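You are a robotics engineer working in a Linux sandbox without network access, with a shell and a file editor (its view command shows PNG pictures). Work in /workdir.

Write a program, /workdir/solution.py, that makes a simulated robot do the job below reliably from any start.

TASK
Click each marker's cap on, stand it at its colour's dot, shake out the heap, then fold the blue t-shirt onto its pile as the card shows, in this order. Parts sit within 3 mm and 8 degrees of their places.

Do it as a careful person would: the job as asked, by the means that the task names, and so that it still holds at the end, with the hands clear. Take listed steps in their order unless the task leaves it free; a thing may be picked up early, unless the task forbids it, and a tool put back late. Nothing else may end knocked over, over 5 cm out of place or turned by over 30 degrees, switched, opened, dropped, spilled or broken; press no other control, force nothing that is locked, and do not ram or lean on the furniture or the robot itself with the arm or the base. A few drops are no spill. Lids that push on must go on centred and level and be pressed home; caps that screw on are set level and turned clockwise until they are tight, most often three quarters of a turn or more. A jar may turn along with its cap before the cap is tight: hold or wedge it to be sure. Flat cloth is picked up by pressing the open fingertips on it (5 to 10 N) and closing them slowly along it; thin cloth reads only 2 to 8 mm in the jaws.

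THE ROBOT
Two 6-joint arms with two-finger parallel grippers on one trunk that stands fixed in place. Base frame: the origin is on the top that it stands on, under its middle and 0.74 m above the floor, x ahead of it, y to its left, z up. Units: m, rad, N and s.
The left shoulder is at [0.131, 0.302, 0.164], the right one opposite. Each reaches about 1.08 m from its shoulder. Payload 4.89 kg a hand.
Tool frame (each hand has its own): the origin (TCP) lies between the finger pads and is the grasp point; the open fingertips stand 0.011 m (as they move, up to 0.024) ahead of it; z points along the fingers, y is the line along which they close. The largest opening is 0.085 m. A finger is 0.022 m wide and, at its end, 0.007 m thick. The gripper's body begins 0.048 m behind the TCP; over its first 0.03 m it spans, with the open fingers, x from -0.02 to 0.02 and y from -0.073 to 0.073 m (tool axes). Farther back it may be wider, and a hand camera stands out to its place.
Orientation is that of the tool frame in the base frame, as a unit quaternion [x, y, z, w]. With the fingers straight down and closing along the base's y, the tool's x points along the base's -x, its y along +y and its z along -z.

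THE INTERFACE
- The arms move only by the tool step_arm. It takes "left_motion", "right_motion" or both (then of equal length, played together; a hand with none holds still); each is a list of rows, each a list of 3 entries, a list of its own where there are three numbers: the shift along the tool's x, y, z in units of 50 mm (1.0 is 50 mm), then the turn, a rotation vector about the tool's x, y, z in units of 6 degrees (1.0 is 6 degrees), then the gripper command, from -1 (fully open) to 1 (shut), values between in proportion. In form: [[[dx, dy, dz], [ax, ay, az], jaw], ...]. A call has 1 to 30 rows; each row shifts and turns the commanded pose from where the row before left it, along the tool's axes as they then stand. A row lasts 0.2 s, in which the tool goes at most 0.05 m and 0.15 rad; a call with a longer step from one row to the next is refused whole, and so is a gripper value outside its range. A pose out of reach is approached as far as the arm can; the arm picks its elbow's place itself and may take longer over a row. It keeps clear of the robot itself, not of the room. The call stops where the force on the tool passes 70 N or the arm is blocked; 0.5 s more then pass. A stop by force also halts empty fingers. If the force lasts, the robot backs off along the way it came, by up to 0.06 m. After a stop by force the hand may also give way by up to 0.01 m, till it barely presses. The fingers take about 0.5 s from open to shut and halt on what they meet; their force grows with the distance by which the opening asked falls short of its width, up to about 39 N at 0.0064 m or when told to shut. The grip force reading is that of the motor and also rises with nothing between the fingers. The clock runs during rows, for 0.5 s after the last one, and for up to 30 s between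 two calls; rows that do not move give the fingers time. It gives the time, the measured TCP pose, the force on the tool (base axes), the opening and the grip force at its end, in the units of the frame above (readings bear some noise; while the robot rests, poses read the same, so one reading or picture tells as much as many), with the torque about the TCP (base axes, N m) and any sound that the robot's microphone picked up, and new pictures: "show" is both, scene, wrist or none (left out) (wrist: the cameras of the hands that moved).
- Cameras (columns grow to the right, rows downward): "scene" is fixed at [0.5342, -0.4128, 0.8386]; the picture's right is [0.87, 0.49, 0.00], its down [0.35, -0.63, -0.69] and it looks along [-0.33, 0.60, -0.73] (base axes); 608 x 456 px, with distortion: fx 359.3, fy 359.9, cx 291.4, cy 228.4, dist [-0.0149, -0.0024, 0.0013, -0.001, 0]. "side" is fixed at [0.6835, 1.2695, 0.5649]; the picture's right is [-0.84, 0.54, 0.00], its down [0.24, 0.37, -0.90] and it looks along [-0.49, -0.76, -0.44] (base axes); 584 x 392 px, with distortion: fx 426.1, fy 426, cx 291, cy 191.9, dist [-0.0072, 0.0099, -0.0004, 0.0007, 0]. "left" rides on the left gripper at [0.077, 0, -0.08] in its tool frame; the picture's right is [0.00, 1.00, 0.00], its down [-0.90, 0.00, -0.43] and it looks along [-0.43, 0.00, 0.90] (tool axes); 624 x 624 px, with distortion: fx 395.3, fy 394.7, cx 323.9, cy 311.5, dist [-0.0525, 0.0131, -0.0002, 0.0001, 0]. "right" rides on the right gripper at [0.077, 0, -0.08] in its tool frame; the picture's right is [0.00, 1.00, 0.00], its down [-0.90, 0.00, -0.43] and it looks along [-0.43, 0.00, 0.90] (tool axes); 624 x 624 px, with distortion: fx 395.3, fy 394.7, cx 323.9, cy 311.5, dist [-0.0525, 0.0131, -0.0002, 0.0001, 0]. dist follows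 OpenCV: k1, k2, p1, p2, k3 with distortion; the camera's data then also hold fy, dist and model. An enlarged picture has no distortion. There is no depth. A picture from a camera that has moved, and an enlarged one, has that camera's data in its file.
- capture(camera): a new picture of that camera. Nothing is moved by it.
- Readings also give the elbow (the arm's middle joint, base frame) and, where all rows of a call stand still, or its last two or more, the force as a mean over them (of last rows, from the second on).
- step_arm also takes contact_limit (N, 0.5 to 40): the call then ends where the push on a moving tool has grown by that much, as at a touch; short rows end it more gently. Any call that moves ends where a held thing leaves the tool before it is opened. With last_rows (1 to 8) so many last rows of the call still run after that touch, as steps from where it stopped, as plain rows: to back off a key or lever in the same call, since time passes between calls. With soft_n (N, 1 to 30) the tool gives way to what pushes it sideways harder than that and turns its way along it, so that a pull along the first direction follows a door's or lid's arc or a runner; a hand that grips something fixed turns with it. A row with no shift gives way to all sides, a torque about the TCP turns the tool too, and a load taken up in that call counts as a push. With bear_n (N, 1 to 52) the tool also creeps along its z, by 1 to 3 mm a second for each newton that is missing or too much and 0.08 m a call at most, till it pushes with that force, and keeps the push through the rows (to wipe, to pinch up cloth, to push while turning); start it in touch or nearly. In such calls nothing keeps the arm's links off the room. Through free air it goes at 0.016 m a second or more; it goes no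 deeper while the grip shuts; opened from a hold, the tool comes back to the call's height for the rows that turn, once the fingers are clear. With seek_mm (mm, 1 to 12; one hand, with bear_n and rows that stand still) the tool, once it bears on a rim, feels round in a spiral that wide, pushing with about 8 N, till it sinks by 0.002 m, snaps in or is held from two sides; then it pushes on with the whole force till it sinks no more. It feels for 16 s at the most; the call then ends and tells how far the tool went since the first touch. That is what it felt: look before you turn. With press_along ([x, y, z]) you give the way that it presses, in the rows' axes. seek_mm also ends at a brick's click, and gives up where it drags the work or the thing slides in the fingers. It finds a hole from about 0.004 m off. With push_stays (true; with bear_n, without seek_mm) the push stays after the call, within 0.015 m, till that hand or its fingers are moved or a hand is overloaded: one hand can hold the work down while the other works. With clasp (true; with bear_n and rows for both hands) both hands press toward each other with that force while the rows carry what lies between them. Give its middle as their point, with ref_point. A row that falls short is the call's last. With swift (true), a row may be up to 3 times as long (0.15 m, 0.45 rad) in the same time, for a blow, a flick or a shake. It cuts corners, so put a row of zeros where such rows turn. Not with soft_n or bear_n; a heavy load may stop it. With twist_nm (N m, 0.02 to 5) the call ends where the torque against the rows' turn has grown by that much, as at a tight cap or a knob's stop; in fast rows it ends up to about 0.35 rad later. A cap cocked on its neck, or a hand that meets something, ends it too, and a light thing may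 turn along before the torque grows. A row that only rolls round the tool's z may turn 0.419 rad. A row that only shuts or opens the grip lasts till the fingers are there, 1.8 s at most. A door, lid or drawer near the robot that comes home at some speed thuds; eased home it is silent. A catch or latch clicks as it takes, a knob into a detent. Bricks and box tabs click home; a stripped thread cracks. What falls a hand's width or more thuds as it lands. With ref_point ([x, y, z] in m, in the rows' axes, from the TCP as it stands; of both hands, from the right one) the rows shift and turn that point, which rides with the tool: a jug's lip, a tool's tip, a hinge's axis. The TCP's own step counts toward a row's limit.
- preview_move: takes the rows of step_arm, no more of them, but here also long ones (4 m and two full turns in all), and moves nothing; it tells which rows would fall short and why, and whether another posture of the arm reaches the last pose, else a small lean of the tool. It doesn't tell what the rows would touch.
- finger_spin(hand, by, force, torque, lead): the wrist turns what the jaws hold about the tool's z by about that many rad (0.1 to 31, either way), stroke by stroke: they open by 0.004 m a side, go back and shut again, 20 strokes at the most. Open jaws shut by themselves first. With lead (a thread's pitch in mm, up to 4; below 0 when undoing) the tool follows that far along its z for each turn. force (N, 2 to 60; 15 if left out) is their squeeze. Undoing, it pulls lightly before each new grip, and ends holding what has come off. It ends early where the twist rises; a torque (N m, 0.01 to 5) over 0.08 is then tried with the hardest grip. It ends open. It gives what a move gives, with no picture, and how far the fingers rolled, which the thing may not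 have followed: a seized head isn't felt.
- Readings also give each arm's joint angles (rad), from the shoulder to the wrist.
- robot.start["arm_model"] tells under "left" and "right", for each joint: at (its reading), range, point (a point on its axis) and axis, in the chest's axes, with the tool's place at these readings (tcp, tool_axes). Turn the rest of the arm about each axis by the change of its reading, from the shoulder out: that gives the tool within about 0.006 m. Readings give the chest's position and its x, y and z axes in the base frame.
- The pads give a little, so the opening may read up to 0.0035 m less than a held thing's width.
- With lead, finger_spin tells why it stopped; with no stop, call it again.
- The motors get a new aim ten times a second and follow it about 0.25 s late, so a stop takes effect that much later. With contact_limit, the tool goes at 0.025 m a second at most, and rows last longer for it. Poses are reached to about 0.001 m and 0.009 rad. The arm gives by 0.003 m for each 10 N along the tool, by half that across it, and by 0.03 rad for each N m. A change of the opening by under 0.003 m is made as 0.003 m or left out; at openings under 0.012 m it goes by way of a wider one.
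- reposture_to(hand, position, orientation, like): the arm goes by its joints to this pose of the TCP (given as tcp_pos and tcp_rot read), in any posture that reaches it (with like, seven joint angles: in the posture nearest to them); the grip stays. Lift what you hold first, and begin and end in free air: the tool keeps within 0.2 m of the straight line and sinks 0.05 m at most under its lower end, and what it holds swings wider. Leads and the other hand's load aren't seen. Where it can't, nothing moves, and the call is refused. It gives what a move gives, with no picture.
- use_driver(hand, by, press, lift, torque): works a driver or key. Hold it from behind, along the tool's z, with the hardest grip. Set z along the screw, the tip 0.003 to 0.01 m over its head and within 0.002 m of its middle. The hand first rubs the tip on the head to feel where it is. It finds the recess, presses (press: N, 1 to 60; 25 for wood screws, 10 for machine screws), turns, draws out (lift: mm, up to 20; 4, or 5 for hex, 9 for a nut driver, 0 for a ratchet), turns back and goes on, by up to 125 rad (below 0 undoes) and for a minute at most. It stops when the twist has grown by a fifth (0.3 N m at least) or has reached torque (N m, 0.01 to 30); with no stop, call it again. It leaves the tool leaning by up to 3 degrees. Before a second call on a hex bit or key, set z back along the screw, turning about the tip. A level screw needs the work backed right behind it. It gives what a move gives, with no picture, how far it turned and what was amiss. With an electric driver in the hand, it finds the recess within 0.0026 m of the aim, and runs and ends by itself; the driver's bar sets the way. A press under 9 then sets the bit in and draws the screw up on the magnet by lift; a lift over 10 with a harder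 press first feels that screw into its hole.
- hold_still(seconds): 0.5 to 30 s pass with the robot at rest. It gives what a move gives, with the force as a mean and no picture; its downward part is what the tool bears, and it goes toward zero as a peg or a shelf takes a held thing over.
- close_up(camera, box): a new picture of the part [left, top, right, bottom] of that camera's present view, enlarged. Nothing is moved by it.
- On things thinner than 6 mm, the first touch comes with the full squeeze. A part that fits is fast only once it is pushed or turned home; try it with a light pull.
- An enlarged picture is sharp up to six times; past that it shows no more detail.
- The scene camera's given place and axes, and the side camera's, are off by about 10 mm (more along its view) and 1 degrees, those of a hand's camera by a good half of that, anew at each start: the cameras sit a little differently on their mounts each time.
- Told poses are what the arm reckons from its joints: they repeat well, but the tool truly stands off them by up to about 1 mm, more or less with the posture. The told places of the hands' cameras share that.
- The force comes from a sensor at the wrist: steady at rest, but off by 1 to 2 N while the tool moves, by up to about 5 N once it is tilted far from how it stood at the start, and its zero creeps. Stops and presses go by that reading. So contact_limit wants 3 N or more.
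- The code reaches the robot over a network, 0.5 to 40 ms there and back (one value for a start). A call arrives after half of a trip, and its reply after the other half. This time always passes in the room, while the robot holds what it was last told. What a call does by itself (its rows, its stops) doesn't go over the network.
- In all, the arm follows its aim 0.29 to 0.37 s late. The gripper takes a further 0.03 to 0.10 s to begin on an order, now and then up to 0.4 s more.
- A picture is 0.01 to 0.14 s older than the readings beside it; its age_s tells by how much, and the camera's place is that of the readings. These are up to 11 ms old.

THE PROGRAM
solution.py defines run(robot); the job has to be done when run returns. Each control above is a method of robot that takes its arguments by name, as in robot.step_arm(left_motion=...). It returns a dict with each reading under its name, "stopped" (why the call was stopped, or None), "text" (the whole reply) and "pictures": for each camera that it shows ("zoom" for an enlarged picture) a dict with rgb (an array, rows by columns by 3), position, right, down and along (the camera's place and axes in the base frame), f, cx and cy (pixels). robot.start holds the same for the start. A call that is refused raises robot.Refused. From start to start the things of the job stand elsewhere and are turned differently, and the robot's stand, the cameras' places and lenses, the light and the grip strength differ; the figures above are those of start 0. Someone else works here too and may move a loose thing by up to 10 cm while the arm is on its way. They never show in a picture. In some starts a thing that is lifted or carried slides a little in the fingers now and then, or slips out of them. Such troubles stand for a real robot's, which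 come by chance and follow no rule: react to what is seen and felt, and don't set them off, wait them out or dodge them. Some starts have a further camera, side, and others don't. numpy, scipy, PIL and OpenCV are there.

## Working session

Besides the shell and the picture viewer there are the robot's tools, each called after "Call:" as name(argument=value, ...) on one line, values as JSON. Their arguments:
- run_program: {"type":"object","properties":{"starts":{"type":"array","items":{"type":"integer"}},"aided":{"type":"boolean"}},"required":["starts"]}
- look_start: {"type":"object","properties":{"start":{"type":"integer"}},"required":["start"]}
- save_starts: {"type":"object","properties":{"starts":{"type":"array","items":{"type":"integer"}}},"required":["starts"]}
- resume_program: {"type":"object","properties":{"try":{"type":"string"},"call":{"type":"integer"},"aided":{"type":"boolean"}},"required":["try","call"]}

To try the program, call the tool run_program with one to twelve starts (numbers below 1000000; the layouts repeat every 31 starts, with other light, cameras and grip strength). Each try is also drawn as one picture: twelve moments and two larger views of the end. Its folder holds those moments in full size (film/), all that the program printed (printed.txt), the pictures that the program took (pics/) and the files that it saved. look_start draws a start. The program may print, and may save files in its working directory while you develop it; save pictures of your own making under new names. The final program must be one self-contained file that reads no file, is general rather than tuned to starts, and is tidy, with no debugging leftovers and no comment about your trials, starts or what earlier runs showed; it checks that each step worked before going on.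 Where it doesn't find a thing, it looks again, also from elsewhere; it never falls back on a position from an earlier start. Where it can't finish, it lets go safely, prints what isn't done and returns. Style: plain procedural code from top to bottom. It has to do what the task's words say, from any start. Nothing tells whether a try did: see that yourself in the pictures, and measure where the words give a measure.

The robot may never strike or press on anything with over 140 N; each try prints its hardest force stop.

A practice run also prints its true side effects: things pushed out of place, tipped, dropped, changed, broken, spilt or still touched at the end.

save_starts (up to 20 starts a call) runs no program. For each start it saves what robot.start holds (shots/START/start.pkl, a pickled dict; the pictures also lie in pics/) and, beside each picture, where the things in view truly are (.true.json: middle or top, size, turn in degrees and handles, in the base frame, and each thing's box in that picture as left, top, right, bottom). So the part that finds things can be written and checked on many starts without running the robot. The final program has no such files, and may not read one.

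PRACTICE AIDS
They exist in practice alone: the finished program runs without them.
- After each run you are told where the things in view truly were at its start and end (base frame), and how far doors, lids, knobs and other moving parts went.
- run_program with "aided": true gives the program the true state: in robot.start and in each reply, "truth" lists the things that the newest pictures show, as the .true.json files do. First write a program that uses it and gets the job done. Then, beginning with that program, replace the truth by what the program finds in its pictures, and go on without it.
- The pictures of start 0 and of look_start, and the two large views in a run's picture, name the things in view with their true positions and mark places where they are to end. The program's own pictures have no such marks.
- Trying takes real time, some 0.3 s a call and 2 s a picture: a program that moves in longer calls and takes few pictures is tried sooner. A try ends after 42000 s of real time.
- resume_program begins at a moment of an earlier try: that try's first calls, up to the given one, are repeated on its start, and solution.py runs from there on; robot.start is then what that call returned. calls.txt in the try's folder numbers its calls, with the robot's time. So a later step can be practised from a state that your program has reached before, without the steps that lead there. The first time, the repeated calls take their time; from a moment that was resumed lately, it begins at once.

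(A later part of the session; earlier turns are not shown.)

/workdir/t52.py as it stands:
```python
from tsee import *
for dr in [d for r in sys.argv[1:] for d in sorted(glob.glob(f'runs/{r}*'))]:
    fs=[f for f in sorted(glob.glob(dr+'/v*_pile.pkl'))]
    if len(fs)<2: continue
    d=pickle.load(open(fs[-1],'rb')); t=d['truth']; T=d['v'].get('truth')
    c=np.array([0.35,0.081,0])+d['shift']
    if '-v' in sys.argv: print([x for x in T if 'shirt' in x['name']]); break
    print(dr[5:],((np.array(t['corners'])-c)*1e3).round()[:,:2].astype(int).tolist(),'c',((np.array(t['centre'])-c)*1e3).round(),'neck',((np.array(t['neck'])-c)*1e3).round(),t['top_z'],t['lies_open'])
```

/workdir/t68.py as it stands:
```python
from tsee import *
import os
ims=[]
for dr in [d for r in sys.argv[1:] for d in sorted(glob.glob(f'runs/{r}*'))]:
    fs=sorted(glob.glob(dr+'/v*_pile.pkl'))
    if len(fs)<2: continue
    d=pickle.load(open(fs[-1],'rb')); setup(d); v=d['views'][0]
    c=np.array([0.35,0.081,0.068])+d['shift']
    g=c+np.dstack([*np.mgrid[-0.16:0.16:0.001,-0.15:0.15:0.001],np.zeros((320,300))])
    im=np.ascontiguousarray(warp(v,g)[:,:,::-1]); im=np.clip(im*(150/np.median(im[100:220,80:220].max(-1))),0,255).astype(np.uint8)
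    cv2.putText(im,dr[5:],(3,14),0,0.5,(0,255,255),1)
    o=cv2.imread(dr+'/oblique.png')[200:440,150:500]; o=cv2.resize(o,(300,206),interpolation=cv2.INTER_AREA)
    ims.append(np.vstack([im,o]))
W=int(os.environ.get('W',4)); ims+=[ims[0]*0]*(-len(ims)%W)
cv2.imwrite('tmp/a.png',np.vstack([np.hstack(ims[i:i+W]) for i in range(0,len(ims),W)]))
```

Call:
run_program(starts=[128,132,133,134,135,146,126,127,136,137,125,153], aided=true)

```text
start 128: the program ran to its end; ended at 935 s after 448 calls; force stops 0; side effects: none; picture: runs/079_start128/film.png
truly, at the start (base frame, m): red marker middle [0.34, -0.021, 0.017], turned 105.0 degrees; yellow marker middle [0.45, -0.021, 0.017], turned 105.0 degrees; green marker middle [0.285, -0.021, 0.017], turned 105.0 degrees; purple marker middle [0.395, -0.021, 0.017], turned 105.0 degrees; red marker cap middle [0.179, -0.015, 0.019], turned -179.0 degrees; yellow marker cap middle [0.12, 0.053, 0.019], turned 173.0 degrees; green marker cap middle [0.21, -0.052, 0.03], turned -90.0 degrees; purple marker cap middle [0.109, -0.055, 0.019], turned 76.0 degrees; blue t-shirt middle [-0.03, 1.029, -0.005], its own corners (two of the hem, then the upper outer ends) [[-0.036, 0.948, -0.038], [-0.053, 1.025, -0.039], [0.069, 1.044, -0.039], [-0.104, 0.97, -0.037]], the middle of its top edge [0.024, 1.12, -0.038], 17% lying open; folded blue t-shirt middle [0.35, 0.181, 0.04], turned 91.0 degrees; folded blue t-shirt middle [0.342, 0.176, 0.019], turned 89.0 degrees; class board middle [0.285, 0.098, 0.011], turned 90.0 degrees; marker block middle [0.127, 0.208, 0.029], turned 90.0 degrees
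truly, at the end (base frame, m): red marker middle [0.12, 0.147, 0.083], turned -34.0 degrees; yellow marker middle [0.119, 0.187, 0.083], turned -29.0 degrees; green marker middle [0.119, 0.226, 0.083], turned -31.0 degrees; purple marker middle [0.119, 0.267, 0.083], turned -32.0 degrees; red marker cap middle [0.12, 0.147, 0.138], turned -134.0 degrees; yellow marker cap middle [0.119, 0.187, 0.138], turned -113.0 degrees; green marker cap middle [0.119, 0.226, 0.138], turned 136.0 degrees; purple marker cap middle [0.119, 0.267, 0.138], turned 44.0 degrees; blue t-shirt middle [0.352, 0.175, 0.064], its own corners (two of the hem, then the upper outer ends) [[0.253, 0.169, 0.056], [0.277, 0.211, 0.06], [0.336, 0.166, 0.064], [0.303, 0.19, 0.056]], the middle of its top edge [0.235, 0.175, 0.056], 26% lying open

start 132: the program ran to its end; ended at 1208 s after 576 calls; force stops 0; side effects: none; picture: runs/079_start132/film.png
truly, at the start (base frame, m): red marker middle [0.34, -0.021, 0.017], turned 104.0 degrees; yellow marker middle [0.45, -0.021, 0.017], turned 104.0 degrees; green marker middle [0.285, -0.021, 0.017], turned 104.0 degrees; purple marker middle [0.395, -0.021, 0.017], turned 104.0 degrees; red marker cap middle [0.195, -0.006, 0.019], turned 179.0 degrees; yellow marker cap middle [0.107, 0.014, 0.019], turned -2.0 degrees; green marker cap middle [0.231, -0.048, 0.019], turned 180.0 degrees; purple marker cap middle [0.062, -0.045, 0.01], turned 178.0 degrees; blue t-shirt middle [-0.023, 1.049, -0.005], its own corners (two of the hem, then the upper outer ends) [[-0.032, 0.969, -0.038], [-0.046, 1.046, -0.039], [0.077, 1.06, -0.039], [-0.099, 0.993, -0.037]], the middle of its top edge [0.035, 1.139, -0.038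], 17% lying open; folded blue t-shirt middle [0.35, 0.181, 0.04], turned 91.0 degrees; folded blue t-shirt middle [0.342, 0.176, 0.019], turned 89.0 degrees; class board middle [0.285, 0.098, 0.011], turned 90.0 degrees
truly, at the end (base frame, m): red marker middle [0.12, 0.149, 0.083], turned -31.0 degrees; yellow marker middle [0.12, 0.189, 0.083], turned -31.0 degrees; green marker middle [0.12, 0.23, 0.083], turned -31.0 degrees; purple marker middle [0.12, 0.27, 0.083], turned 0.0 degrees; red marker cap middle [0.12, 0.149, 0.138], turned 44.0 degrees; yellow marker cap middle [0.12, 0.189, 0.138], turned -118.0 degrees; green marker cap middle [0.12, 0.23, 0.138], turned -120.0 degrees; purple marker cap middle [0.12, 0.27, 0.138], turned -62.0 degrees; blue t-shirt middle [0.287, 0.619, 0.004], its own corners (two of the hem, then the upper outer ends) [[0.468, 0.405, 0.002], [0.202, 0.386, 0.015], [0.008, 0.682, 0.003], [0.528, 0.774, 0.002]], the middle of its top edge [0.248, 0.834, 0.002], 91% lying open

start 133: the program ran to its end; ended at 1086 s after 482 calls; force stops 0; side effects: none; picture: runs/079_start133/film.png
truly, at the start (base frame, m): red marker middle [0.34, -0.021, 0.017], turned 104.0 degrees; yellow marker middle [0.45, -0.021, 0.017], turned 104.0 degrees; green marker middle [0.285, -0.021, 0.017], turned 104.0 degrees; purple marker middle [0.395, -0.021, 0.017], turned 104.0 degrees; red marker cap middle [0.183, -0.016, 0.018], turned -169.0 degrees; yellow marker cap middle [0.026, 0.076, 0.01], turned -1.0 degrees; green marker cap middle [0.237, -0.048, 0.018], turned 147.0 degrees; purple marker cap middle [0.092, -0.055, 0.018], turned 51.0 degrees; blue t-shirt middle [-0.003, 1.051, -0.005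], its own corners (two of the hem, then the upper outer ends) [[-0.005, 0.971, -0.038], [-0.026, 1.046, -0.039], [0.095, 1.071, -0.039], [-0.074, 0.989, -0.037]], the middle of its top edge [0.046, 1.146, -0.038], 17% lying open; folded blue t-shirt middle [0.35, 0.181, 0.04], turned 91.0 degrees; class board middle [0.285, 0.098, 0.011], turned 90.0 degrees; folded blue t-shirt middle [0.342, 0.176, 0.019], turned 89.0 degrees
truly, at the end (base frame, m): red marker middle [0.119, 0.147, 0.083], turned -23.0 degrees; yellow marker middle [0.119, 0.188, 0.083], turned -30.0 degrees; green marker middle [0.119, 0.229, 0.083], turned -32.0 degrees; purple marker middle [0.121, 0.268, 0.083], turned 0.0 degrees; red marker cap middle [0.119, 0.147, 0.138], turned 78.0 degrees; yellow marker cap middle [0.119, 0.188, 0.138], turned -123.0 degrees; green marker cap middle [0.119, 0.229, 0.138], turned 165.0 degrees; purple marker cap middle [0.121, 0.268, 0.138], turned -80.0 degrees; blue t-shirt middle [0.341, 0.173, 0.062], its own corners (two of the hem, then the upper outer ends) [[0.253, 0.129, 0.063], [0.255, 0.213, 0.061], [0.311, 0.116, 0.065], [0.29, 0.223, 0.062]], the middle of its top edge [0.221, 0.188, 0.038], 26% lying open

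start 134: the program ran to its end; ended at 1133 s after 509 calls; force stops 0; side effects: class tee is still touched; picture: runs/079_start134/film.png
truly, at the start (base frame, m): red marker middle [0.34, -0.021, 0.017], turned 105.0 degrees; yellow marker middle [0.45, -0.021, 0.017], turned 105.0 degrees; green marker middle [0.285, -0.021, 0.017], turned 105.0 degrees; purple marker middle [0.395, -0.021, 0.017], turned 105.0 degrees; red marker cap middle [0.18, -0.014, 0.019], turned -38.0 degrees; yellow marker cap middle [0.118, 0.01, 0.019], turned 107.0 degrees; green marker cap middle [0.236, -0.082, 0.019], turned 177.0 degrees; purple marker cap middle [0.155, -0.065, 0.019], turned -113.0 degrees; blue t-shirt middle [-0.029, 1.059, -0.005], its own corners (two of the hem, then the upper outer ends) [[-0.031, 0.978, -0.038], [-0.052, 1.053, -0.039], [0.069, 1.077, -0.039], [-0.101, 0.996, -0.037]], the middle of its top edge [0.021, 1.152, -0.038], 17% lying open; folded blue t-shirt middle [0.35, 0.181, 0.04], turned 91.0 degrees; folded blue t-shirt middle [0.342, 0.176, 0.019], turned 89.0 degrees; class board middle [0.285, 0.098, 0.011], turned 90.0 degrees
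truly, at the end (base frame, m): red marker middle [0.118, 0.147, 0.083], turned -37.0 degrees; yellow marker middle [0.117, 0.188, 0.083], turned -30.0 degrees; green marker middle [0.117, 0.226, 0.083], turned -28.0 degrees; purple marker middle [0.118, 0.267, 0.083], turned 0.0 degrees; red marker cap middle [0.118, 0.147, 0.138], turned 65.0 degrees; yellow marker cap middle [0.117, 0.187, 0.138], turned 49.0 degrees; green marker cap middle [0.117, 0.226, 0.138], turned -110.0 degrees; purple marker cap middle [0.118, 0.267, 0.138], turned 108.0 degrees; blue t-shirt middle [0.275, 0.616, 0.004], its own corners (two of the hem, then the upper outer ends) [[0.391, 0.544, 0.002], [0.167, 0.361, 0.017], [0.047, 0.685, 0.018], [0.542, 0.742, -0.006]], the middle of its top edge [0.268, 0.821, 0.002], 82% lying open

start 135: the program ran to its end; ended at 822 s after 397 calls; force stops 0; side effects: none; picture: runs/079_start135/film.png
truly, at the start (base frame, m): red marker middle [0.34, -0.021, 0.017], turned 105.0 degrees; yellow marker middle [0.45, -0.021, 0.017], turned 105.0 degrees; green marker middle [0.285, -0.021, 0.017], turned 105.0 degrees; purple marker middle [0.395, -0.021, 0.017], turned 105.0 degrees; red marker cap middle [0.16, 0.089, 0.019], turned 120.0 degrees; yellow marker cap middle [0.11, 0.078, 0.019], turned -112.0 degrees; green marker cap middle [0.247, -0.061, 0.019], turned 97.0 degrees; purple marker cap middle [0.09, -0.077, 0.019], turned 57.0 degrees; blue t-shirt middle [0.059, 1.055, -0.005], its own corners (two of the hem, then the upper outer ends) [[0.063, 0.974, -0.038], [0.037, 1.048, -0.039], [0.156, 1.081, -0.039], [-0.007, 0.987, -0.037]], the middle of its top edge [0.102, 1.152, -0.038],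 17% lying open; folded blue t-shirt middle [0.35, 0.181, 0.04], turned 91.0 degrees; folded blue t-shirt middle [0.342, 0.176, 0.019], turned 89.0 degrees; class board middle [0.285, 0.098, 0.011], turned 90.0 degrees
truly, at the end (base frame, m): red marker middle [0.117, 0.148, 0.083], turned -31.0 degrees; yellow marker middle [0.118, 0.189, 0.083], turned -31.0 degrees; green marker middle [0.118, 0.228, 0.083], turned -30.0 degrees; purple marker middle [0.118, 0.268, 0.083], turned 1.0 degrees; red marker cap middle [0.117, 0.148, 0.138], turned 45.0 degrees; yellow marker cap middle [0.118, 0.189, 0.138], turned -100.0 degrees; green marker cap middle [0.118, 0.228, 0.138], turned -120.0 degrees; purple marker cap middle [0.118, 0.268, 0.138], turned -105.0 degrees; blue t-shirt middle [0.352, 0.181, 0.063], its own corners (two of the hem, then the upper outer ends) [[0.249, 0.165, 0.066], [0.275, 0.234, 0.058], [0.354, 0.161, 0.068], [0.311, 0.215, 0.058]], the middle of its top edge [0.233, 0.196, 0.061], 27% lying open

start 146: the program ran to its end; ended at 1310 s after 594 calls; force stops 0; side effects: none; picture: runs/079_start146/film.png
truly, at the start (base frame, m): red marker middle [0.34, -0.021, 0.017], turned 105.0 degrees; yellow marker middle [0.45, -0.021, 0.017], turned 105.0 degrees; green marker middle [0.285, -0.021, 0.017], turned 105.0 degrees; purple marker middle [0.395, -0.021, 0.017], turned 105.0 degrees; red marker cap middle [0.25, 0.001, 0.019], turned 178.0 degrees; yellow marker cap middle [0.176, 0.099, 0.019], turned 95.0 degrees; green marker cap middle [0.21, -0.052, 0.03], turned -90.0 degrees; purple marker cap middle [0.112, -0.061, 0.019], turned 93.0 degrees; blue t-shirt middle [0.002, 1.05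, -0.005], its own corners (two of the hem, then the upper outer ends) [[-0.014, 0.971, -0.038], [-0.021, 1.049, -0.039], [0.103, 1.051, -0.039], [-0.079, 1.001, -0.037]], the middle of its top edge [0.068, 1.134, -0.038], 17% lying open; folded blue t-shirt middle [0.35, 0.181, 0.04], turned 91.0 degrees; folded blue t-shirt middle [0.342, 0.176, 0.019], turned 89.0 degrees; class board middle [0.285, 0.098, 0.011], turned 90.0 degrees
truly, at the end (base frame, m): red marker middle [0.12, 0.15, 0.083], turned -29.0 degrees; yellow marker middle [0.12, 0.189, 0.083], turned -28.0 degrees; green marker middle [0.12, 0.229, 0.083], turned -30.0 degrees; purple marker middle [0.121, 0.27, 0.083], turned 16.0 degrees; red marker cap middle [0.12, 0.15, 0.138], turned -119.0 degrees; yellow marker cap middle [0.12, 0.189, 0.138], turned 46.0 degrees; green marker cap middle [0.12, 0.23, 0.138], turned -38.0 degrees; purple marker cap middle [0.121, 0.271, 0.138], turned -168.0 degrees; blue t-shirt middle [0.35, 0.17, 0.063], its own corners (two of the hem, then the upper outer ends) [[0.25, 0.155, 0.068], [0.261, 0.224, 0.06], [0.383, 0.175, 0.06], [0.327, 0.217, 0.064]], the middle of its top edge [0.228, 0.166, 0.066], 27% lying open

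start 126: the program ran to its end; ended at 806 s after 397 calls; force stops 0; side effects: none; picture: runs/079_start126/film.png
truly, at the start (base frame, m): red marker middle [0.39, -0.071, 0.017], turned 105.0 degrees; yellow marker middle [0.5, -0.071, 0.017], turned 105.0 degrees; green marker middle [0.335, -0.071, 0.017], turned 105.0 degrees; purple marker middle [0.445, -0.071, 0.017], turned 105.0 degrees; red marker cap middle [0.225, 0.04, 0.019], turned -49.0 degrees; yellow marker cap middle [0.143, 0.018, 0.019], turned 164.0 degrees; green marker cap middle [0.289, -0.096, 0.019], turned 139.0 degrees; purple marker cap middle [0.189, -0.084, 0.019], turned 59.0 degrees; blue t-shirt middle [0.11, 1.012, -0.005], its own corners (two of the hem, then the upper outer ends) [[0.101, 0.932, -0.038], [0.087, 1.009, -0.039], [0.21, 1.023, -0.039], [0.034, 0.956, -0.037]], the middle of its top edge [0.168, 1.102, -0.038], 17% lying open; folded blue t-shirt middle [0.4, 0.131, 0.04], turned 91.0 degrees; folded blue t-shirt middle [0.392, 0.126, 0.019], turned 89.0 degrees; class board middle [0.335, 0.048, 0.011], turned 90.0 degrees; marker block middle [0.177, 0.158, 0.029], turned 90.0 degrees
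truly, at the end (base frame, m): red marker middle [0.17, 0.097, 0.083], turned -28.0 degrees; yellow marker middle [0.169, 0.138, 0.083], turned -30.0 degrees; green marker middle [0.17, 0.177, 0.083], turned -30.0 degrees; purple marker middle [0.169, 0.218, 0.083], turned 0.0 degrees; red marker cap middle [0.17, 0.097, 0.138], turned -105.0 degrees; yellow marker cap middle [0.169, 0.138, 0.138], turned 45.0 degrees; green marker cap middle [0.17, 0.177, 0.138], turned -120.0 degrees; purple marker cap middle [0.169, 0.218, 0.138], turned -105.0 degrees; blue t-shirt middle [0.405, 0.123, 0.062], its own corners (two of the hem, then the upper outer ends) [[0.296, 0.106, 0.063], [0.357, 0.183, 0.062], [0.395, 0.098, 0.067], [0.378, 0.181, 0.059]], the middle of its top edge [0.287, 0.1, 0.069], 28% lying open

start 127: the program ran to its end; ended at 893 s after 435 calls; force stops 0; side effects: none; picture: runs/079_start127/film.png
truly, at the start (base frame, m): red marker middle [0.39, -0.071, 0.017], turned 105.0 degrees; yellow marker middle [0.5, -0.071, 0.017], turned 105.0 degrees; green marker middle [0.335, -0.071, 0.017], turned 105.0 degrees; purple marker middle [0.445, -0.071, 0.017], turned 105.0 degrees; red marker cap middle [0.29, -0.063, 0.019], turned -131.0 degrees; yellow marker cap middle [0.179, 0.037, 0.019], turned 109.0 degrees; green marker cap middle [0.26, -0.102, 0.03], turned -90.0 degrees; purple marker cap middle [0.242, -0.14, 0.019], turned -8.0 degrees; blue t-shirt middle [0.071, 1.006, -0.005], its own corners (two of the hem, then the upper outer ends) [[0.058, 0.926, -0.038], [0.048, 1.004, -0.039], [0.171, 1.011, -0.039], [-0.008, 0.954, -0.037]], the middle of its top edge [0.133, 1.092, -0.038], 17%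 lying open; folded blue t-shirt middle [0.4, 0.131, 0.04], turned 91.0 degrees; folded blue t-shirt middle [0.392, 0.126, 0.019], turned 89.0 degrees; class board middle [0.335, 0.048, 0.011], turned 90.0 degrees; marker block middle [0.177, 0.158, 0.029], turned 90.0 degrees
truly, at the end (base frame, m): red marker middle [0.169, 0.097, 0.083], turned -34.0 degrees; yellow marker middle [0.169, 0.138, 0.083], turned -27.0 degrees; green marker middle [0.169, 0.179, 0.083], turned -29.0 degrees; purple marker middle [0.168, 0.218, 0.083], turned 5.0 degrees; red marker cap middle [0.169, 0.097, 0.138], turned -134.0 degrees; yellow marker cap middle [0.169, 0.138, 0.138], turned 46.0 degrees; green marker cap middle [0.169, 0.179, 0.138], turned -153.0 degrees; purple marker cap middle [0.168, 0.218, 0.138], turned -72.0 degrees; blue t-shirt middle [0.409, 0.127, 0.064], its own corners (two of the hem, then the upper outer ends) [[0.29, 0.074, 0.06], [0.32, 0.16, 0.058], [0.383, 0.08, 0.073], [0.391, 0.191, 0.066]], the middle of its top edge [0.294, 0.111, 0.055], 27% lying open

start 136: the program ran to its end; ended at 776 s after 374 calls; force stops 0; side effects: none; picture: runs/079_start136/film.png
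truly, at the start (base frame, m): red marker middle [0.39, -0.071, 0.017], turned 105.0 degrees; yellow marker middle [0.5, -0.071, 0.017], turned 105.0 degrees; green marker middle [0.335, -0.071, 0.017], turned 105.0 degrees; purple marker middle [0.445, -0.071, 0.017], turned 105.0 degrees; red marker cap middle [0.266, -0.06, 0.018], turned 140.0 degrees; yellow marker cap middle [0.174, -0.004, 0.019], turned 165.0 degrees; green marker cap middle [0.227, -0.075, 0.018], turned 155.0 degrees; purple marker cap middle [0.145, -0.116, 0.018], turned 120.0 degrees; blue t-shirt middle [0.047, 0.991, -0.005], its own corners (two of the hem, then the upper outer ends) [[0.034, 0.911, -0.038], [0.024, 0.989, -0.039], [0.147, 0.997, -0.039], [-0.032, 0.938, -0.037]], the middle of its top edge [0.109, 1.077, -0.038], 17% lying open; folded blue t-shirt middle [0.4, 0.131, 0.04], turned 91.0 degrees; folded blue t-shirt middle [0.392, 0.126, 0.019], turned 89.0 degrees; class board middle [0.335, 0.048, 0.011], turned 90.0 degrees; marker block middle [0.177, 0.158, 0.029], turned 90.0 degrees
truly, at the end (base frame, m): red marker middle [0.168, 0.098, 0.083], turned -29.0 degrees; yellow marker middle [0.168, 0.138, 0.083], turned -28.0 degrees; green marker middle [0.169, 0.179, 0.083], turned -30.0 degrees; purple marker middle [0.169, 0.217, 0.083], turned -6.0 degrees; red marker cap middle [0.168, 0.098, 0.138], turned 54.0 degrees; yellow marker cap middle [0.168, 0.138, 0.138], turned -107.0 degrees; green marker cap middle [0.169, 0.179, 0.138], turned -105.0 degrees; purple marker cap middle [0.169, 0.217, 0.138], turned -78.0 degrees; blue t-shirt middle [0.403, 0.135, 0.061], its own corners (two of the hem, then the upper outer ends) [[0.29, 0.071,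 0.059], [0.33, 0.189, 0.059], [0.376, 0.062, 0.068], [0.365, 0.198, 0.062]], the middle of its top edge [0.277, 0.125, 0.052], 29% lying open

start 137: the program ran to its end; ended at 996 s after 454 calls; force stops 0; side effects: none; picture: runs/079_start137/film.png
truly, at the start (base frame, m): red marker middle [0.34, -0.221, 0.017], turned 104.0 degrees; yellow marker middle [0.45, -0.221, 0.017], turned 104.0 degrees; green marker middle [0.285, -0.221, 0.017], turned 104.0 degrees; purple marker middle [0.395, -0.221, 0.017], turned 104.0 degrees; red marker cap middle [0.249, -0.187, 0.019], turned -38.0 degrees; yellow marker cap middle [0.175, -0.146, 0.019], turned 115.0 degrees; green marker cap middle [0.239, -0.286, 0.019], turned -7.0 degrees; purple marker cap middle [0.166, -0.249, 0.019], turned -95.0 degrees; blue t-shirt middle [0.022, 0.857, -0.005], its own corners (two of the hem, then the upper outer ends) [[0.016, 0.776, -0.038], [-0.001, 0.853, -0.039], [0.121, 0.872, -0.039], [-0.052, 0.798, -0.037]], the middle of its top edge [0.076, 0.948, -0.038], 17% lying open; folded blue t-shirt middle [0.35, -0.019, 0.04], turned 91.0 degrees; folded blue t-shirt middle [0.342, -0.024, 0.019], turned 89.0 degrees; class board middle [0.285, -0.102, 0.011], turned 90.0 degrees; marker block middle [0.127, 0.008, 0.029], turned 90.0 degrees
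truly, at the end (base frame, m): red marker middle [0.117, -0.052, 0.083], turned -30.0 degrees; yellow marker middle [0.117, -0.012, 0.083], turned -30.0 degrees; green marker middle [0.118, 0.029, 0.083], turned -31.0 degrees; purple marker middle [0.118, 0.068, 0.083], turned 4.0 degrees; red marker cap middle [0.117, -0.052, 0.138], turned 60.0 degrees; yellow marker cap middle [0.117, -0.012, 0.138], turned -136.0 degrees; green marker cap middle [0.118, 0.029, 0.138], turned -106.0 degrees; purple marker cap middle [0.118, 0.068, 0.138], turned -75.0 degrees; blue t-shirt middle [0.342, -0.021, 0.063], its own corners (two of the hem, then the upper outer ends) [[0.271, -0.054, 0.059], [0.252, 0.03, 0.061], [0.304, -0.008, 0.076], [0.27, -0.049, 0.062]], the middle of its top edge [0.246, -0.004, 0.081], 26% lying open; rag middle [0.099, 1.064, -0.015], its own corners [[0.035, 1.041, -0.032], [0.099, 0.982, -0.021], [0.046, 1.025, 0.019], [0.112, 1.176, -0.039]], 21% lying open; folded blue t-shirt middle [0.35, -0.02, 0.04], turned 91.0 degrees; class board middle [0.285, -0.102, 0.011], turned 90.0 degrees; folded blue t-shirt middle [0.342, -0.024, 0.019], turned 89.0 degrees

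start 125: the program ran to its end; ended at 874 s after 418 calls; force stops 0; side effects: none; picture: runs/079_start125/film.png
truly, at the start (base frame, m): red marker middle [0.34, -0.121, 0.017], turned 104.0 degrees; yellow marker middle [0.45, -0.121, 0.017], turned 104.0 degrees; green marker middle [0.285, -0.121, 0.017], turned 104.0 degrees; purple marker middle [0.395, -0.121, 0.017], turned 104.0 degrees; red marker cap middle [0.175, -0.004, 0.018], turned 82.0 degrees; yellow marker cap middle [0.137, -0.036, 0.018], turned -166.0 degrees; green marker cap middle [0.228, -0.165, 0.019], turned 161.0 degrees; purple marker cap middle [0.03, -0.103, 0.01], turned -60.0 degrees; blue t-shirt middle [0.052, 0.956, -0.005], its own corners (two of the hem, then the upper outer ends) [[0.037, 0.877, -0.038], [0.029, 0.954, -0.039], [0.152, 0.96, -0.039], [-0.028, 0.905, -0.037]], the middle of its top edge [0.116, 1.041, -0.038], 17% lying open; folded blue t-shirt middle [0.35, 0.081, 0.04], turned 91.0 degrees; folded blue t-shirt middle [0.342, 0.076, 0.019], turned 89.0 degrees; class board middle [0.285, -0.002, 0.011], turned 90.0 degrees; marker block middle [0.127, 0.108, 0.029], turned 90.0 degrees
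truly, at the end (base frame, m): red marker middle [0.119, 0.048, 0.083], turned -34.0 degrees; yellow marker middle [0.119, 0.087, 0.083], turned -29.0 degrees; green marker middle [0.119, 0.128, 0.083], turned -26.0 degrees; purple marker middle [0.119, 0.168, 0.083], turned 0.0 degrees; red marker cap middle [0.119, 0.048, 0.138], turned 46.0 degrees; yellow marker cap middle [0.119, 0.087, 0.138], turned 70.0 degrees; green marker cap middle [0.119, 0.128, 0.138], turned 45.0 degrees; purple marker cap middle [0.119, 0.168, 0.138], turned -69.0 degrees; blue t-shirt middle [0.353, 0.08, 0.064], its own corners (two of the hem, then the upper outer ends) [[0.247, 0.046, 0.067], [0.253, 0.111, 0.06], [0.385, 0.053, 0.072], [0.278, 0.066, 0.059]], the middle of its top edge [0.233, 0.074, 0.05], 27% lying open

start 153: the program ran to its end; ended at 1114 s after 520 calls; force stops 0; side effects: none; picture: runs/079_start153/film.png
truly, at the start (base frame, m): red marker middle [0.34, -0.171, 0.017], turned 105.0 degrees; yellow marker middle [0.45, -0.171, 0.017], turned 105.0 degrees; green marker middle [0.285, -0.171, 0.017], turned 105.0 degrees; purple marker middle [0.395, -0.171, 0.017], turned 105.0 degrees; red marker cap middle [0.21, -0.132, 0.03], turned -90.0 degrees; yellow marker cap middle [0.147, -0.161, 0.019], turned -10.0 degrees; green marker cap middle [0.245, -0.192, 0.019], turned -134.0 degrees; purple marker cap middle [0.167, -0.244, 0.019], turned 10.0 degrees; blue t-shirt middle [0.07, 0.912, -0.005], its own corners (two of the hem, then the upper outer ends) [[0.069, 0.832, -0.038], [0.048, 0.907, -0.039], [0.168, 0.933, -0.039], [0.0, 0.849, -0.037]], the middle of its top edge [0.119, 1.007, -0.038], 17% lying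 open; folded blue t-shirt middle [0.35, 0.031, 0.04], turned 91.0 degrees; folded blue t-shirt middle [0.342, 0.026, 0.019], turned 89.0 degrees; class board middle [0.285, -0.052, 0.011], turned 90.0 degrees
truly, at the end (base frame, m): red marker middle [0.119, -0.002, 0.083], turned -30.0 degrees; yellow marker middle [0.119, 0.038, 0.083], turned -37.0 degrees; green marker middle [0.119, 0.078, 0.083], turned -30.0 degrees; purple marker middle [0.119, 0.118, 0.083], turned 0.0 degrees; red marker cap middle [0.119, -0.002, 0.138], turned 0.0 degrees; yellow marker cap middle [0.119, 0.038, 0.138], turned 69.0 degrees; green marker cap middle [0.119, 0.078, 0.138], turned -157.0 degrees; purple marker cap middle [0.119, 0.118, 0.138], turned -135.0 degrees; blue t-shirt middle [0.35, 0.025, 0.063], its own corners (two of the hem, then the upper outer ends) [[0.263, 0.001, 0.066], [0.266, 0.064, 0.062], [0.332, -0.041, 0.067], [0.277, 0.024, 0.056]], the middle of its top edge [0.232, 0.024, 0.056], 25% lying open; rag middle [0.099, 1.114, -0.015], its own corners [[0.035, 1.091, -0.032], [0.098, 1.032, -0.021], [0.045, 1.075, 0.019], [0.112, 1.226, -0.039]], 21% lying open; class board middle [0.285, -0.052, 0.011], turned 90.0 degrees; folded blue t-shirt middle [0.351, 0.024, 0.04], turned 91.0 degrees
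```

```bash
cd /workdir; grep -H RESULT runs/079*/log.txt | sed 's/runs.//; s/.log.txt//'; python lg2.py 079 | sed -E 's/P[lr][-0-9=,lr]*@/P@/g'; python t52.py 079; python t68.py 079
```

```text
079_start125:RESULT [] True 874.2
079_start126:RESULT [] True 805.6
079_start127:RESULT [] True 893.1
079_start128:RESULT [] True 935.1
079_start132:RESULT [] False 1207.6
079_start133:RESULT [] False 1085.8
079_start134:RESULT [] False 1133.0
079_start135:RESULT [] True 822.1
079_start136:RESULT [] True 775.5
079_start137:RESULT [] False 996.2
079_start146:RESULT [] True 1310.4
079_start153:RESULT [] True 1113.8
== 079_start125 !STUCK a cap or marker isnt in the fingers [click_cap, pick, check_hold] 308.9! P@524 P@561 L0.46/0.49 
  <0.00u 87:1.00 129:0.00> P@616 
  <0.72d 96:0.51 95:1.00> S4,14 S19,12 
  <0.95d 98:0.59 97:1.00> P@684 chk[0.78 0.94 -0.008 0.044] P@718 chk[0.84 1.00 -0.005 0.014] P@761 neck[0.003 0.002] P@817 !on pile [-0.116  0.135 -0.11   0.103] [-0.022  0.002]! H77/89/71/70(0,148)
== 079_start126 P@435 P@469 L0.45/0.47 
  <0.00u 93:1.00 76:0.09> P@518 
  <0.93d 103:1.00 105:1.00> P@557 chk[0.88 0.98 -0.011 0.017] P@590 chk[0.89 0.97 -0.006 0.018] P@627 P@640 neck[-0.001  0.02 ] P@695 !on pile [-0.116  0.125 -0.117  0.105] [-0.017 -0.019]! H73/90/67/67(23,0) H73/87/68/68(99,158) H72/83/67/68(0,151)
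== 079_start127 !STUCK a cap or marker is no longer where it was [click_cap, move_into_the_open, pick] 196.1! P@541 P@577 L0.43/0.49 
  <0.00u 93:1.00 72:0.32> P@619 
  <0.91d 101:1.00 105:1.00> P@657 chk[0.81 0.99 -0.011 0.018] P@684 chk[0.82 0.99 -0.004 0.016] P@722 P@730 P@743 neck[-0.001  0.016] P@797 !on pile [-0.109  0.123 -0.107  0.103] [-0.004 -0.005]! H78/92/71/65(97,47) H76/86/71/65(40,0)
== 079_start128 !STUCK a cap or marker is no longer where it was [click_cap, move_into_the_open, pick] 205.4! !STUCK a cap or marker isnt in the fingers [click_cap, pick, check_hold] 271.3! P@587 P@624 L0.47/0.51 
  <0.00u 98:0.44 79:0.66> P@679 
  <0.95d 100:0.85 98:1.00> P@722 chk[0.86 0.98 -0.006 0.024] P@757 chk[0.98 1.00 -0.002 0.010] P@798 neck[0.002 0.006] P@855 !on pile [-0.113  0.131 -0.109  0.101] [-0.023 -0.011]! H75/83/68/66(0,141)
== 079_start132 !STUCK a cap or marker isnt in the fingers [click_cap, move_into_the_open, pick, check_hold] 224.8! P@475 P@512 L0.46/0.49 
  <0.00u 91:1.00 72:0.43> P@566 
  <0.77d 102:1.00 98:1.00> S0,42 !STUCK the arms have no room for a move with the shirt [smooth, slide, plan, plan] 603.9! 
  <0.82d 100:1.00 97:1.00> S0,26 S6,9 
  <0.81d 96:0.77 96:1.00> P@682 
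  <0.00u 102:1.00 97:0.66> P@726 
  <0.68d 101:1.00 94:0.77> S34,53 S27,16 
  <0.69d 106:1.00 103:1.00> P@814 P@842 L0.57/0.56 
  <0.46d 99:0.32 74:0.00> P@885 
  <0.62d 102:1.00 97:0.89> S1,71 S8,17 
  <0.81d 102:1.00 104:1.00> S27,19 S32,19 
  <0.76d 103:1.00 104:1.00> P@1012 
  <0.00u 104:1.00 97:0.55> P@1051 
  <0.67d 99:1.00 94:1.00> S5,62 S4,26 
  <0.88d 99:1.00 99:1.00> S41,28 S37,27 
  <0.81d 99:1.00 101:1.00> !STUCK the shirt isnt folded [fold_shirt] 1167.0!
== 079_start133 !STUCK a cap or marker isnt in the fingers [click_cap, pick, check_hold] 57.7! P@577 P@618 L0.46/0.48 
  <0.00u 94:1.00 73:0.32> P@673 
  <0.65d 95:1.00 92:1.00> S21,50 S27,14 
  <0.73d 90:0.74 91:1.00> P@758 
  <0.00u 107:1.00 99:0.43> P@802 
  <0.98d 103:1.00 103:1.00> P@847 chk[0.87 1.00 -0.010 0.010] P@891 chk[0.98 1.00 -0.003 0.010] P@930 neck[ 0.011 -0.003] P@991 !on pile [-0.109  0.143 -0.106  0.1  ] [-0.034  0.003]! !STUCK the shirt doesnt lie square on the pile [fold, check_pile] 1023.9! !STUCK the shirt isnt folded [fold_shirt] 1044.4!
== 079_start134 !STUCK the fingers met something on their way down [click_cap, pick] 60.1! P@531 P@571 L0.48/0.51 
  <0.00u 101:0.28 72:0.00> P@617 
  <0.61d 90:0.92 89:1.00> S26,45 S31,56 
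  <0.61d 86:1.00 83:0.66> P@705 
  <0.00u 97:1.00 92:1.00> P@754 
  <0.86d 106:1.00 100:0.55> 
  <0.86d 106:1.00 100:0.55> 
  <0.85d 106:1.00 97:0.51> P@821 P@848 L0.51/0.52 
  <0.46d 98:0.55 74:0.43> P@893 
  <0.63d 99:1.00 94:1.00> !STUCK the shirts corner isnt where it should be [spread, hem_hold, corner_at] 922.8! 
  <0.61d 99:1.00 95:1.00> P@956 P@984 L0.59/0.54 
  <0.48d 92:1.00 70:0.66> P@1036 P@1048 
  <0.59d 97:0.89 95:1.00> !STUCK the shirts corner isnt where it should be [spread, hem_hold, corner_at] 1076.5! 
  <0.58d 98:0.89 95:1.00> !STUCK the shirt isnt folded [fold_shirt] 1090.6!
== 079_start135 P@422 P@458 L0.46/0.49 
  <0.00u 91:1.00 86:0.00> P@514 
  <0.33d 133:0.00 96:0.78> P@558 
  <0.89d 104:1.00 99:1.00> P@602 chk[0.79 0.93 -0.007 0.021] P@638 chk[0.89 0.97 -0.005 0.018] P@679 neck[ 0.006 -0.006] P@740 !on pile [-0.109  0.129 -0.109  0.108] [-0.02 -0.  ]! H77/89/69/70(94,81)
== 079_start136 P@450 P@492 L0.44/0.49 
  <0.00u 93:1.00 74:0.43> P@538 
  <0.94d 102:1.00 105:1.00> P@571 chk[0.89 0.99 -0.008 0.017] P@602 chk[0.91 1.00 -0.005 0.013] P@642 neck[ 0.005 -0.001] P@698 !on pile [-0.118  0.134 -0.105  0.116] [-0.017  0.007]! H70/82/65/61(0,0)
== 079_start137 P@460 P@494 L0.45/0.47 
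  <0.00u 92:0.92 63:0.00> P@547 
  <0.61d 91:0.66 88:1.00> S5,15 S15,29 
  <0.81d 87:0.74 86:1.00> S0,8 S7,30 
  <0.00d 84:0.89 83:1.00> P@685 
  <0.00u 108:0.32 99:0.00> P@737 
  <0.90d 111:0.28 102:0.00> P@780 chk[0.76 0.81 -0.004 0.075] P@812 chk[0.79 0.87 -0.004 0.058] P@864 neck[ 0.003 -0.013] P@928 !on pile [-0.109  0.134 -0.113  0.11 ] [-0.027  0.017]! !STUCK the shirt doesnt lie square on the pile [fold, check_pile] 958.2! !STUCK the shirt isnt folded [fold_shirt] 978.2!
== 079_start146 !STUCK there is no room to look [add_view, lookout] 57.1! !STUCK a cap or marker is no longer where it was [click_cap, move_into_the_open, pick] 235.0! P@593 P@637 L0.47/0.49 
  <0.00u 92:1.00 71:0.66> P@692 
  <0.66d 95:1.00 92:1.00> !STUCK the arms have no room for a move with the shirt [spread, pinch, plan, plan] 715.6! 
  <0.67d 95:1.00 92:1.00> P@747 P@773 L0.56/0.55 
  <0.53d 99:0.55 75:0.55> P@819 
  <0.61d 94:1.00 95:1.00> S0,27 S15,26 
  <0.81d 92:1.00 92:1.00> S1,11 
  <0.92d 93:1.00 92:1.00> P@926 P@935 P@944 !STUCK the fingers didnt get hold of the shirt [fold, fold_side, pinch] 944.1! 
  <0.90d 93:1.00 93:1.00> S12,1 
  <0.91d 93:1.00 93:1.00> P@1005 
  <0.00u 102:1.00 98:1.00> P@1050 
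  <0.96d 103:1.00 101:1.00> P@1093 chk[0.93 1.00 -0.004 0.011] P@1128 chk[0.93 1.00 -0.005 0.012] P@1168 P@1176 neck[-0.002  0.01 ] P@1230 !on pile [-0.112  0.128 -0.117  0.1  ] [-0.016 -0.009]! H76/86/72/71(0,142)
== 079_start153 !STUCK stopped in row 19 (right hand): the held thing left the tool [click_cap, step_aside, travel, play] 69.8! !STUCK there is no room to look [add_view, lookout] 104.4! !STUCK the purple cap doesnt click on [click_cap] 497.1! !STUCK stopped in row 18 (right hand): the held thing left the tool [lay_down, travel, play] 507.7! P@731 P@767 L0.45/0.49 
  <0.00u 91:1.00 71:0.09> P@830 
  <0.95d 95:0.51 96:1.00> P@876 chk[0.81 0.92 -0.012 0.048] P@908 chk[0.95 1.00 -0.002 0.013] P@951 neck[ 0.001 -0.001] P@1013 !on pile [-0.11   0.136 -0.106  0.1  ] [-0.028 -0.008]! H77/94/72/74(9,158) H75/91/71/72(22,8) H76/84/70/72(56,0)
079_start125 [[113, 91], [-100, 93], [-125, -90], [103, -109]] c [ 3. -1. 64.] neck [-117.   -7.   50.] 0.087 0.27
079_start126 [[104, -108], [112, 91], [-94, 93], [-97, -114]] c [ 5. -8. 62.] neck [-113.  -31.   69.] 0.084 0.28
079_start127 [[107, 99], [-109, 82], [-121, -95], [107, -102]] c [ 9. -4. 64.] neck [-106.  -20.   55.] 0.085 0.27
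079_start128 [[103, -104], [109, 87], [-107, 86], [-110, -100]] c [ 1. -6. 64.] neck [-116.   -6.   56.] 0.085 0.26
079_start133 [[97, -104], [97, 95], [-141, 71], [-128, -94]] c [-9. -8. 62.] neck [-129.    7.   38.] 0.084 0.26
079_start135 [[110, -102], [108, 101], [-104, 100], [-113, -95]] c [ 2.  0. 63.] neck [-117.   15.   61.] 0.089 0.27
079_start136 [[113, -95], [107, 110], [-115, 86], [-105, -103]] c [ 4.  4. 61.] neck [-122.   -6.   52.] 0.084 0.29
079_start137 [[113, -86], [83, 114], [-132, 87], [-99, -109]] c [-8. -2. 63.] neck [-104.   15.   81.] 0.089 0.26
079_start146 [[102, -114], [100, 87], [-113, 82], [-118, -92]] c [ -0. -11.  63.] neck [-122.  -15.   66.] 0.092 0.27
079_start153 [[97, -96], [105, 88], [-117, 78], [-117, -90]] c [-0. -6. 63.] neck [-118.   -7.   56.] 0.086 0.25
```

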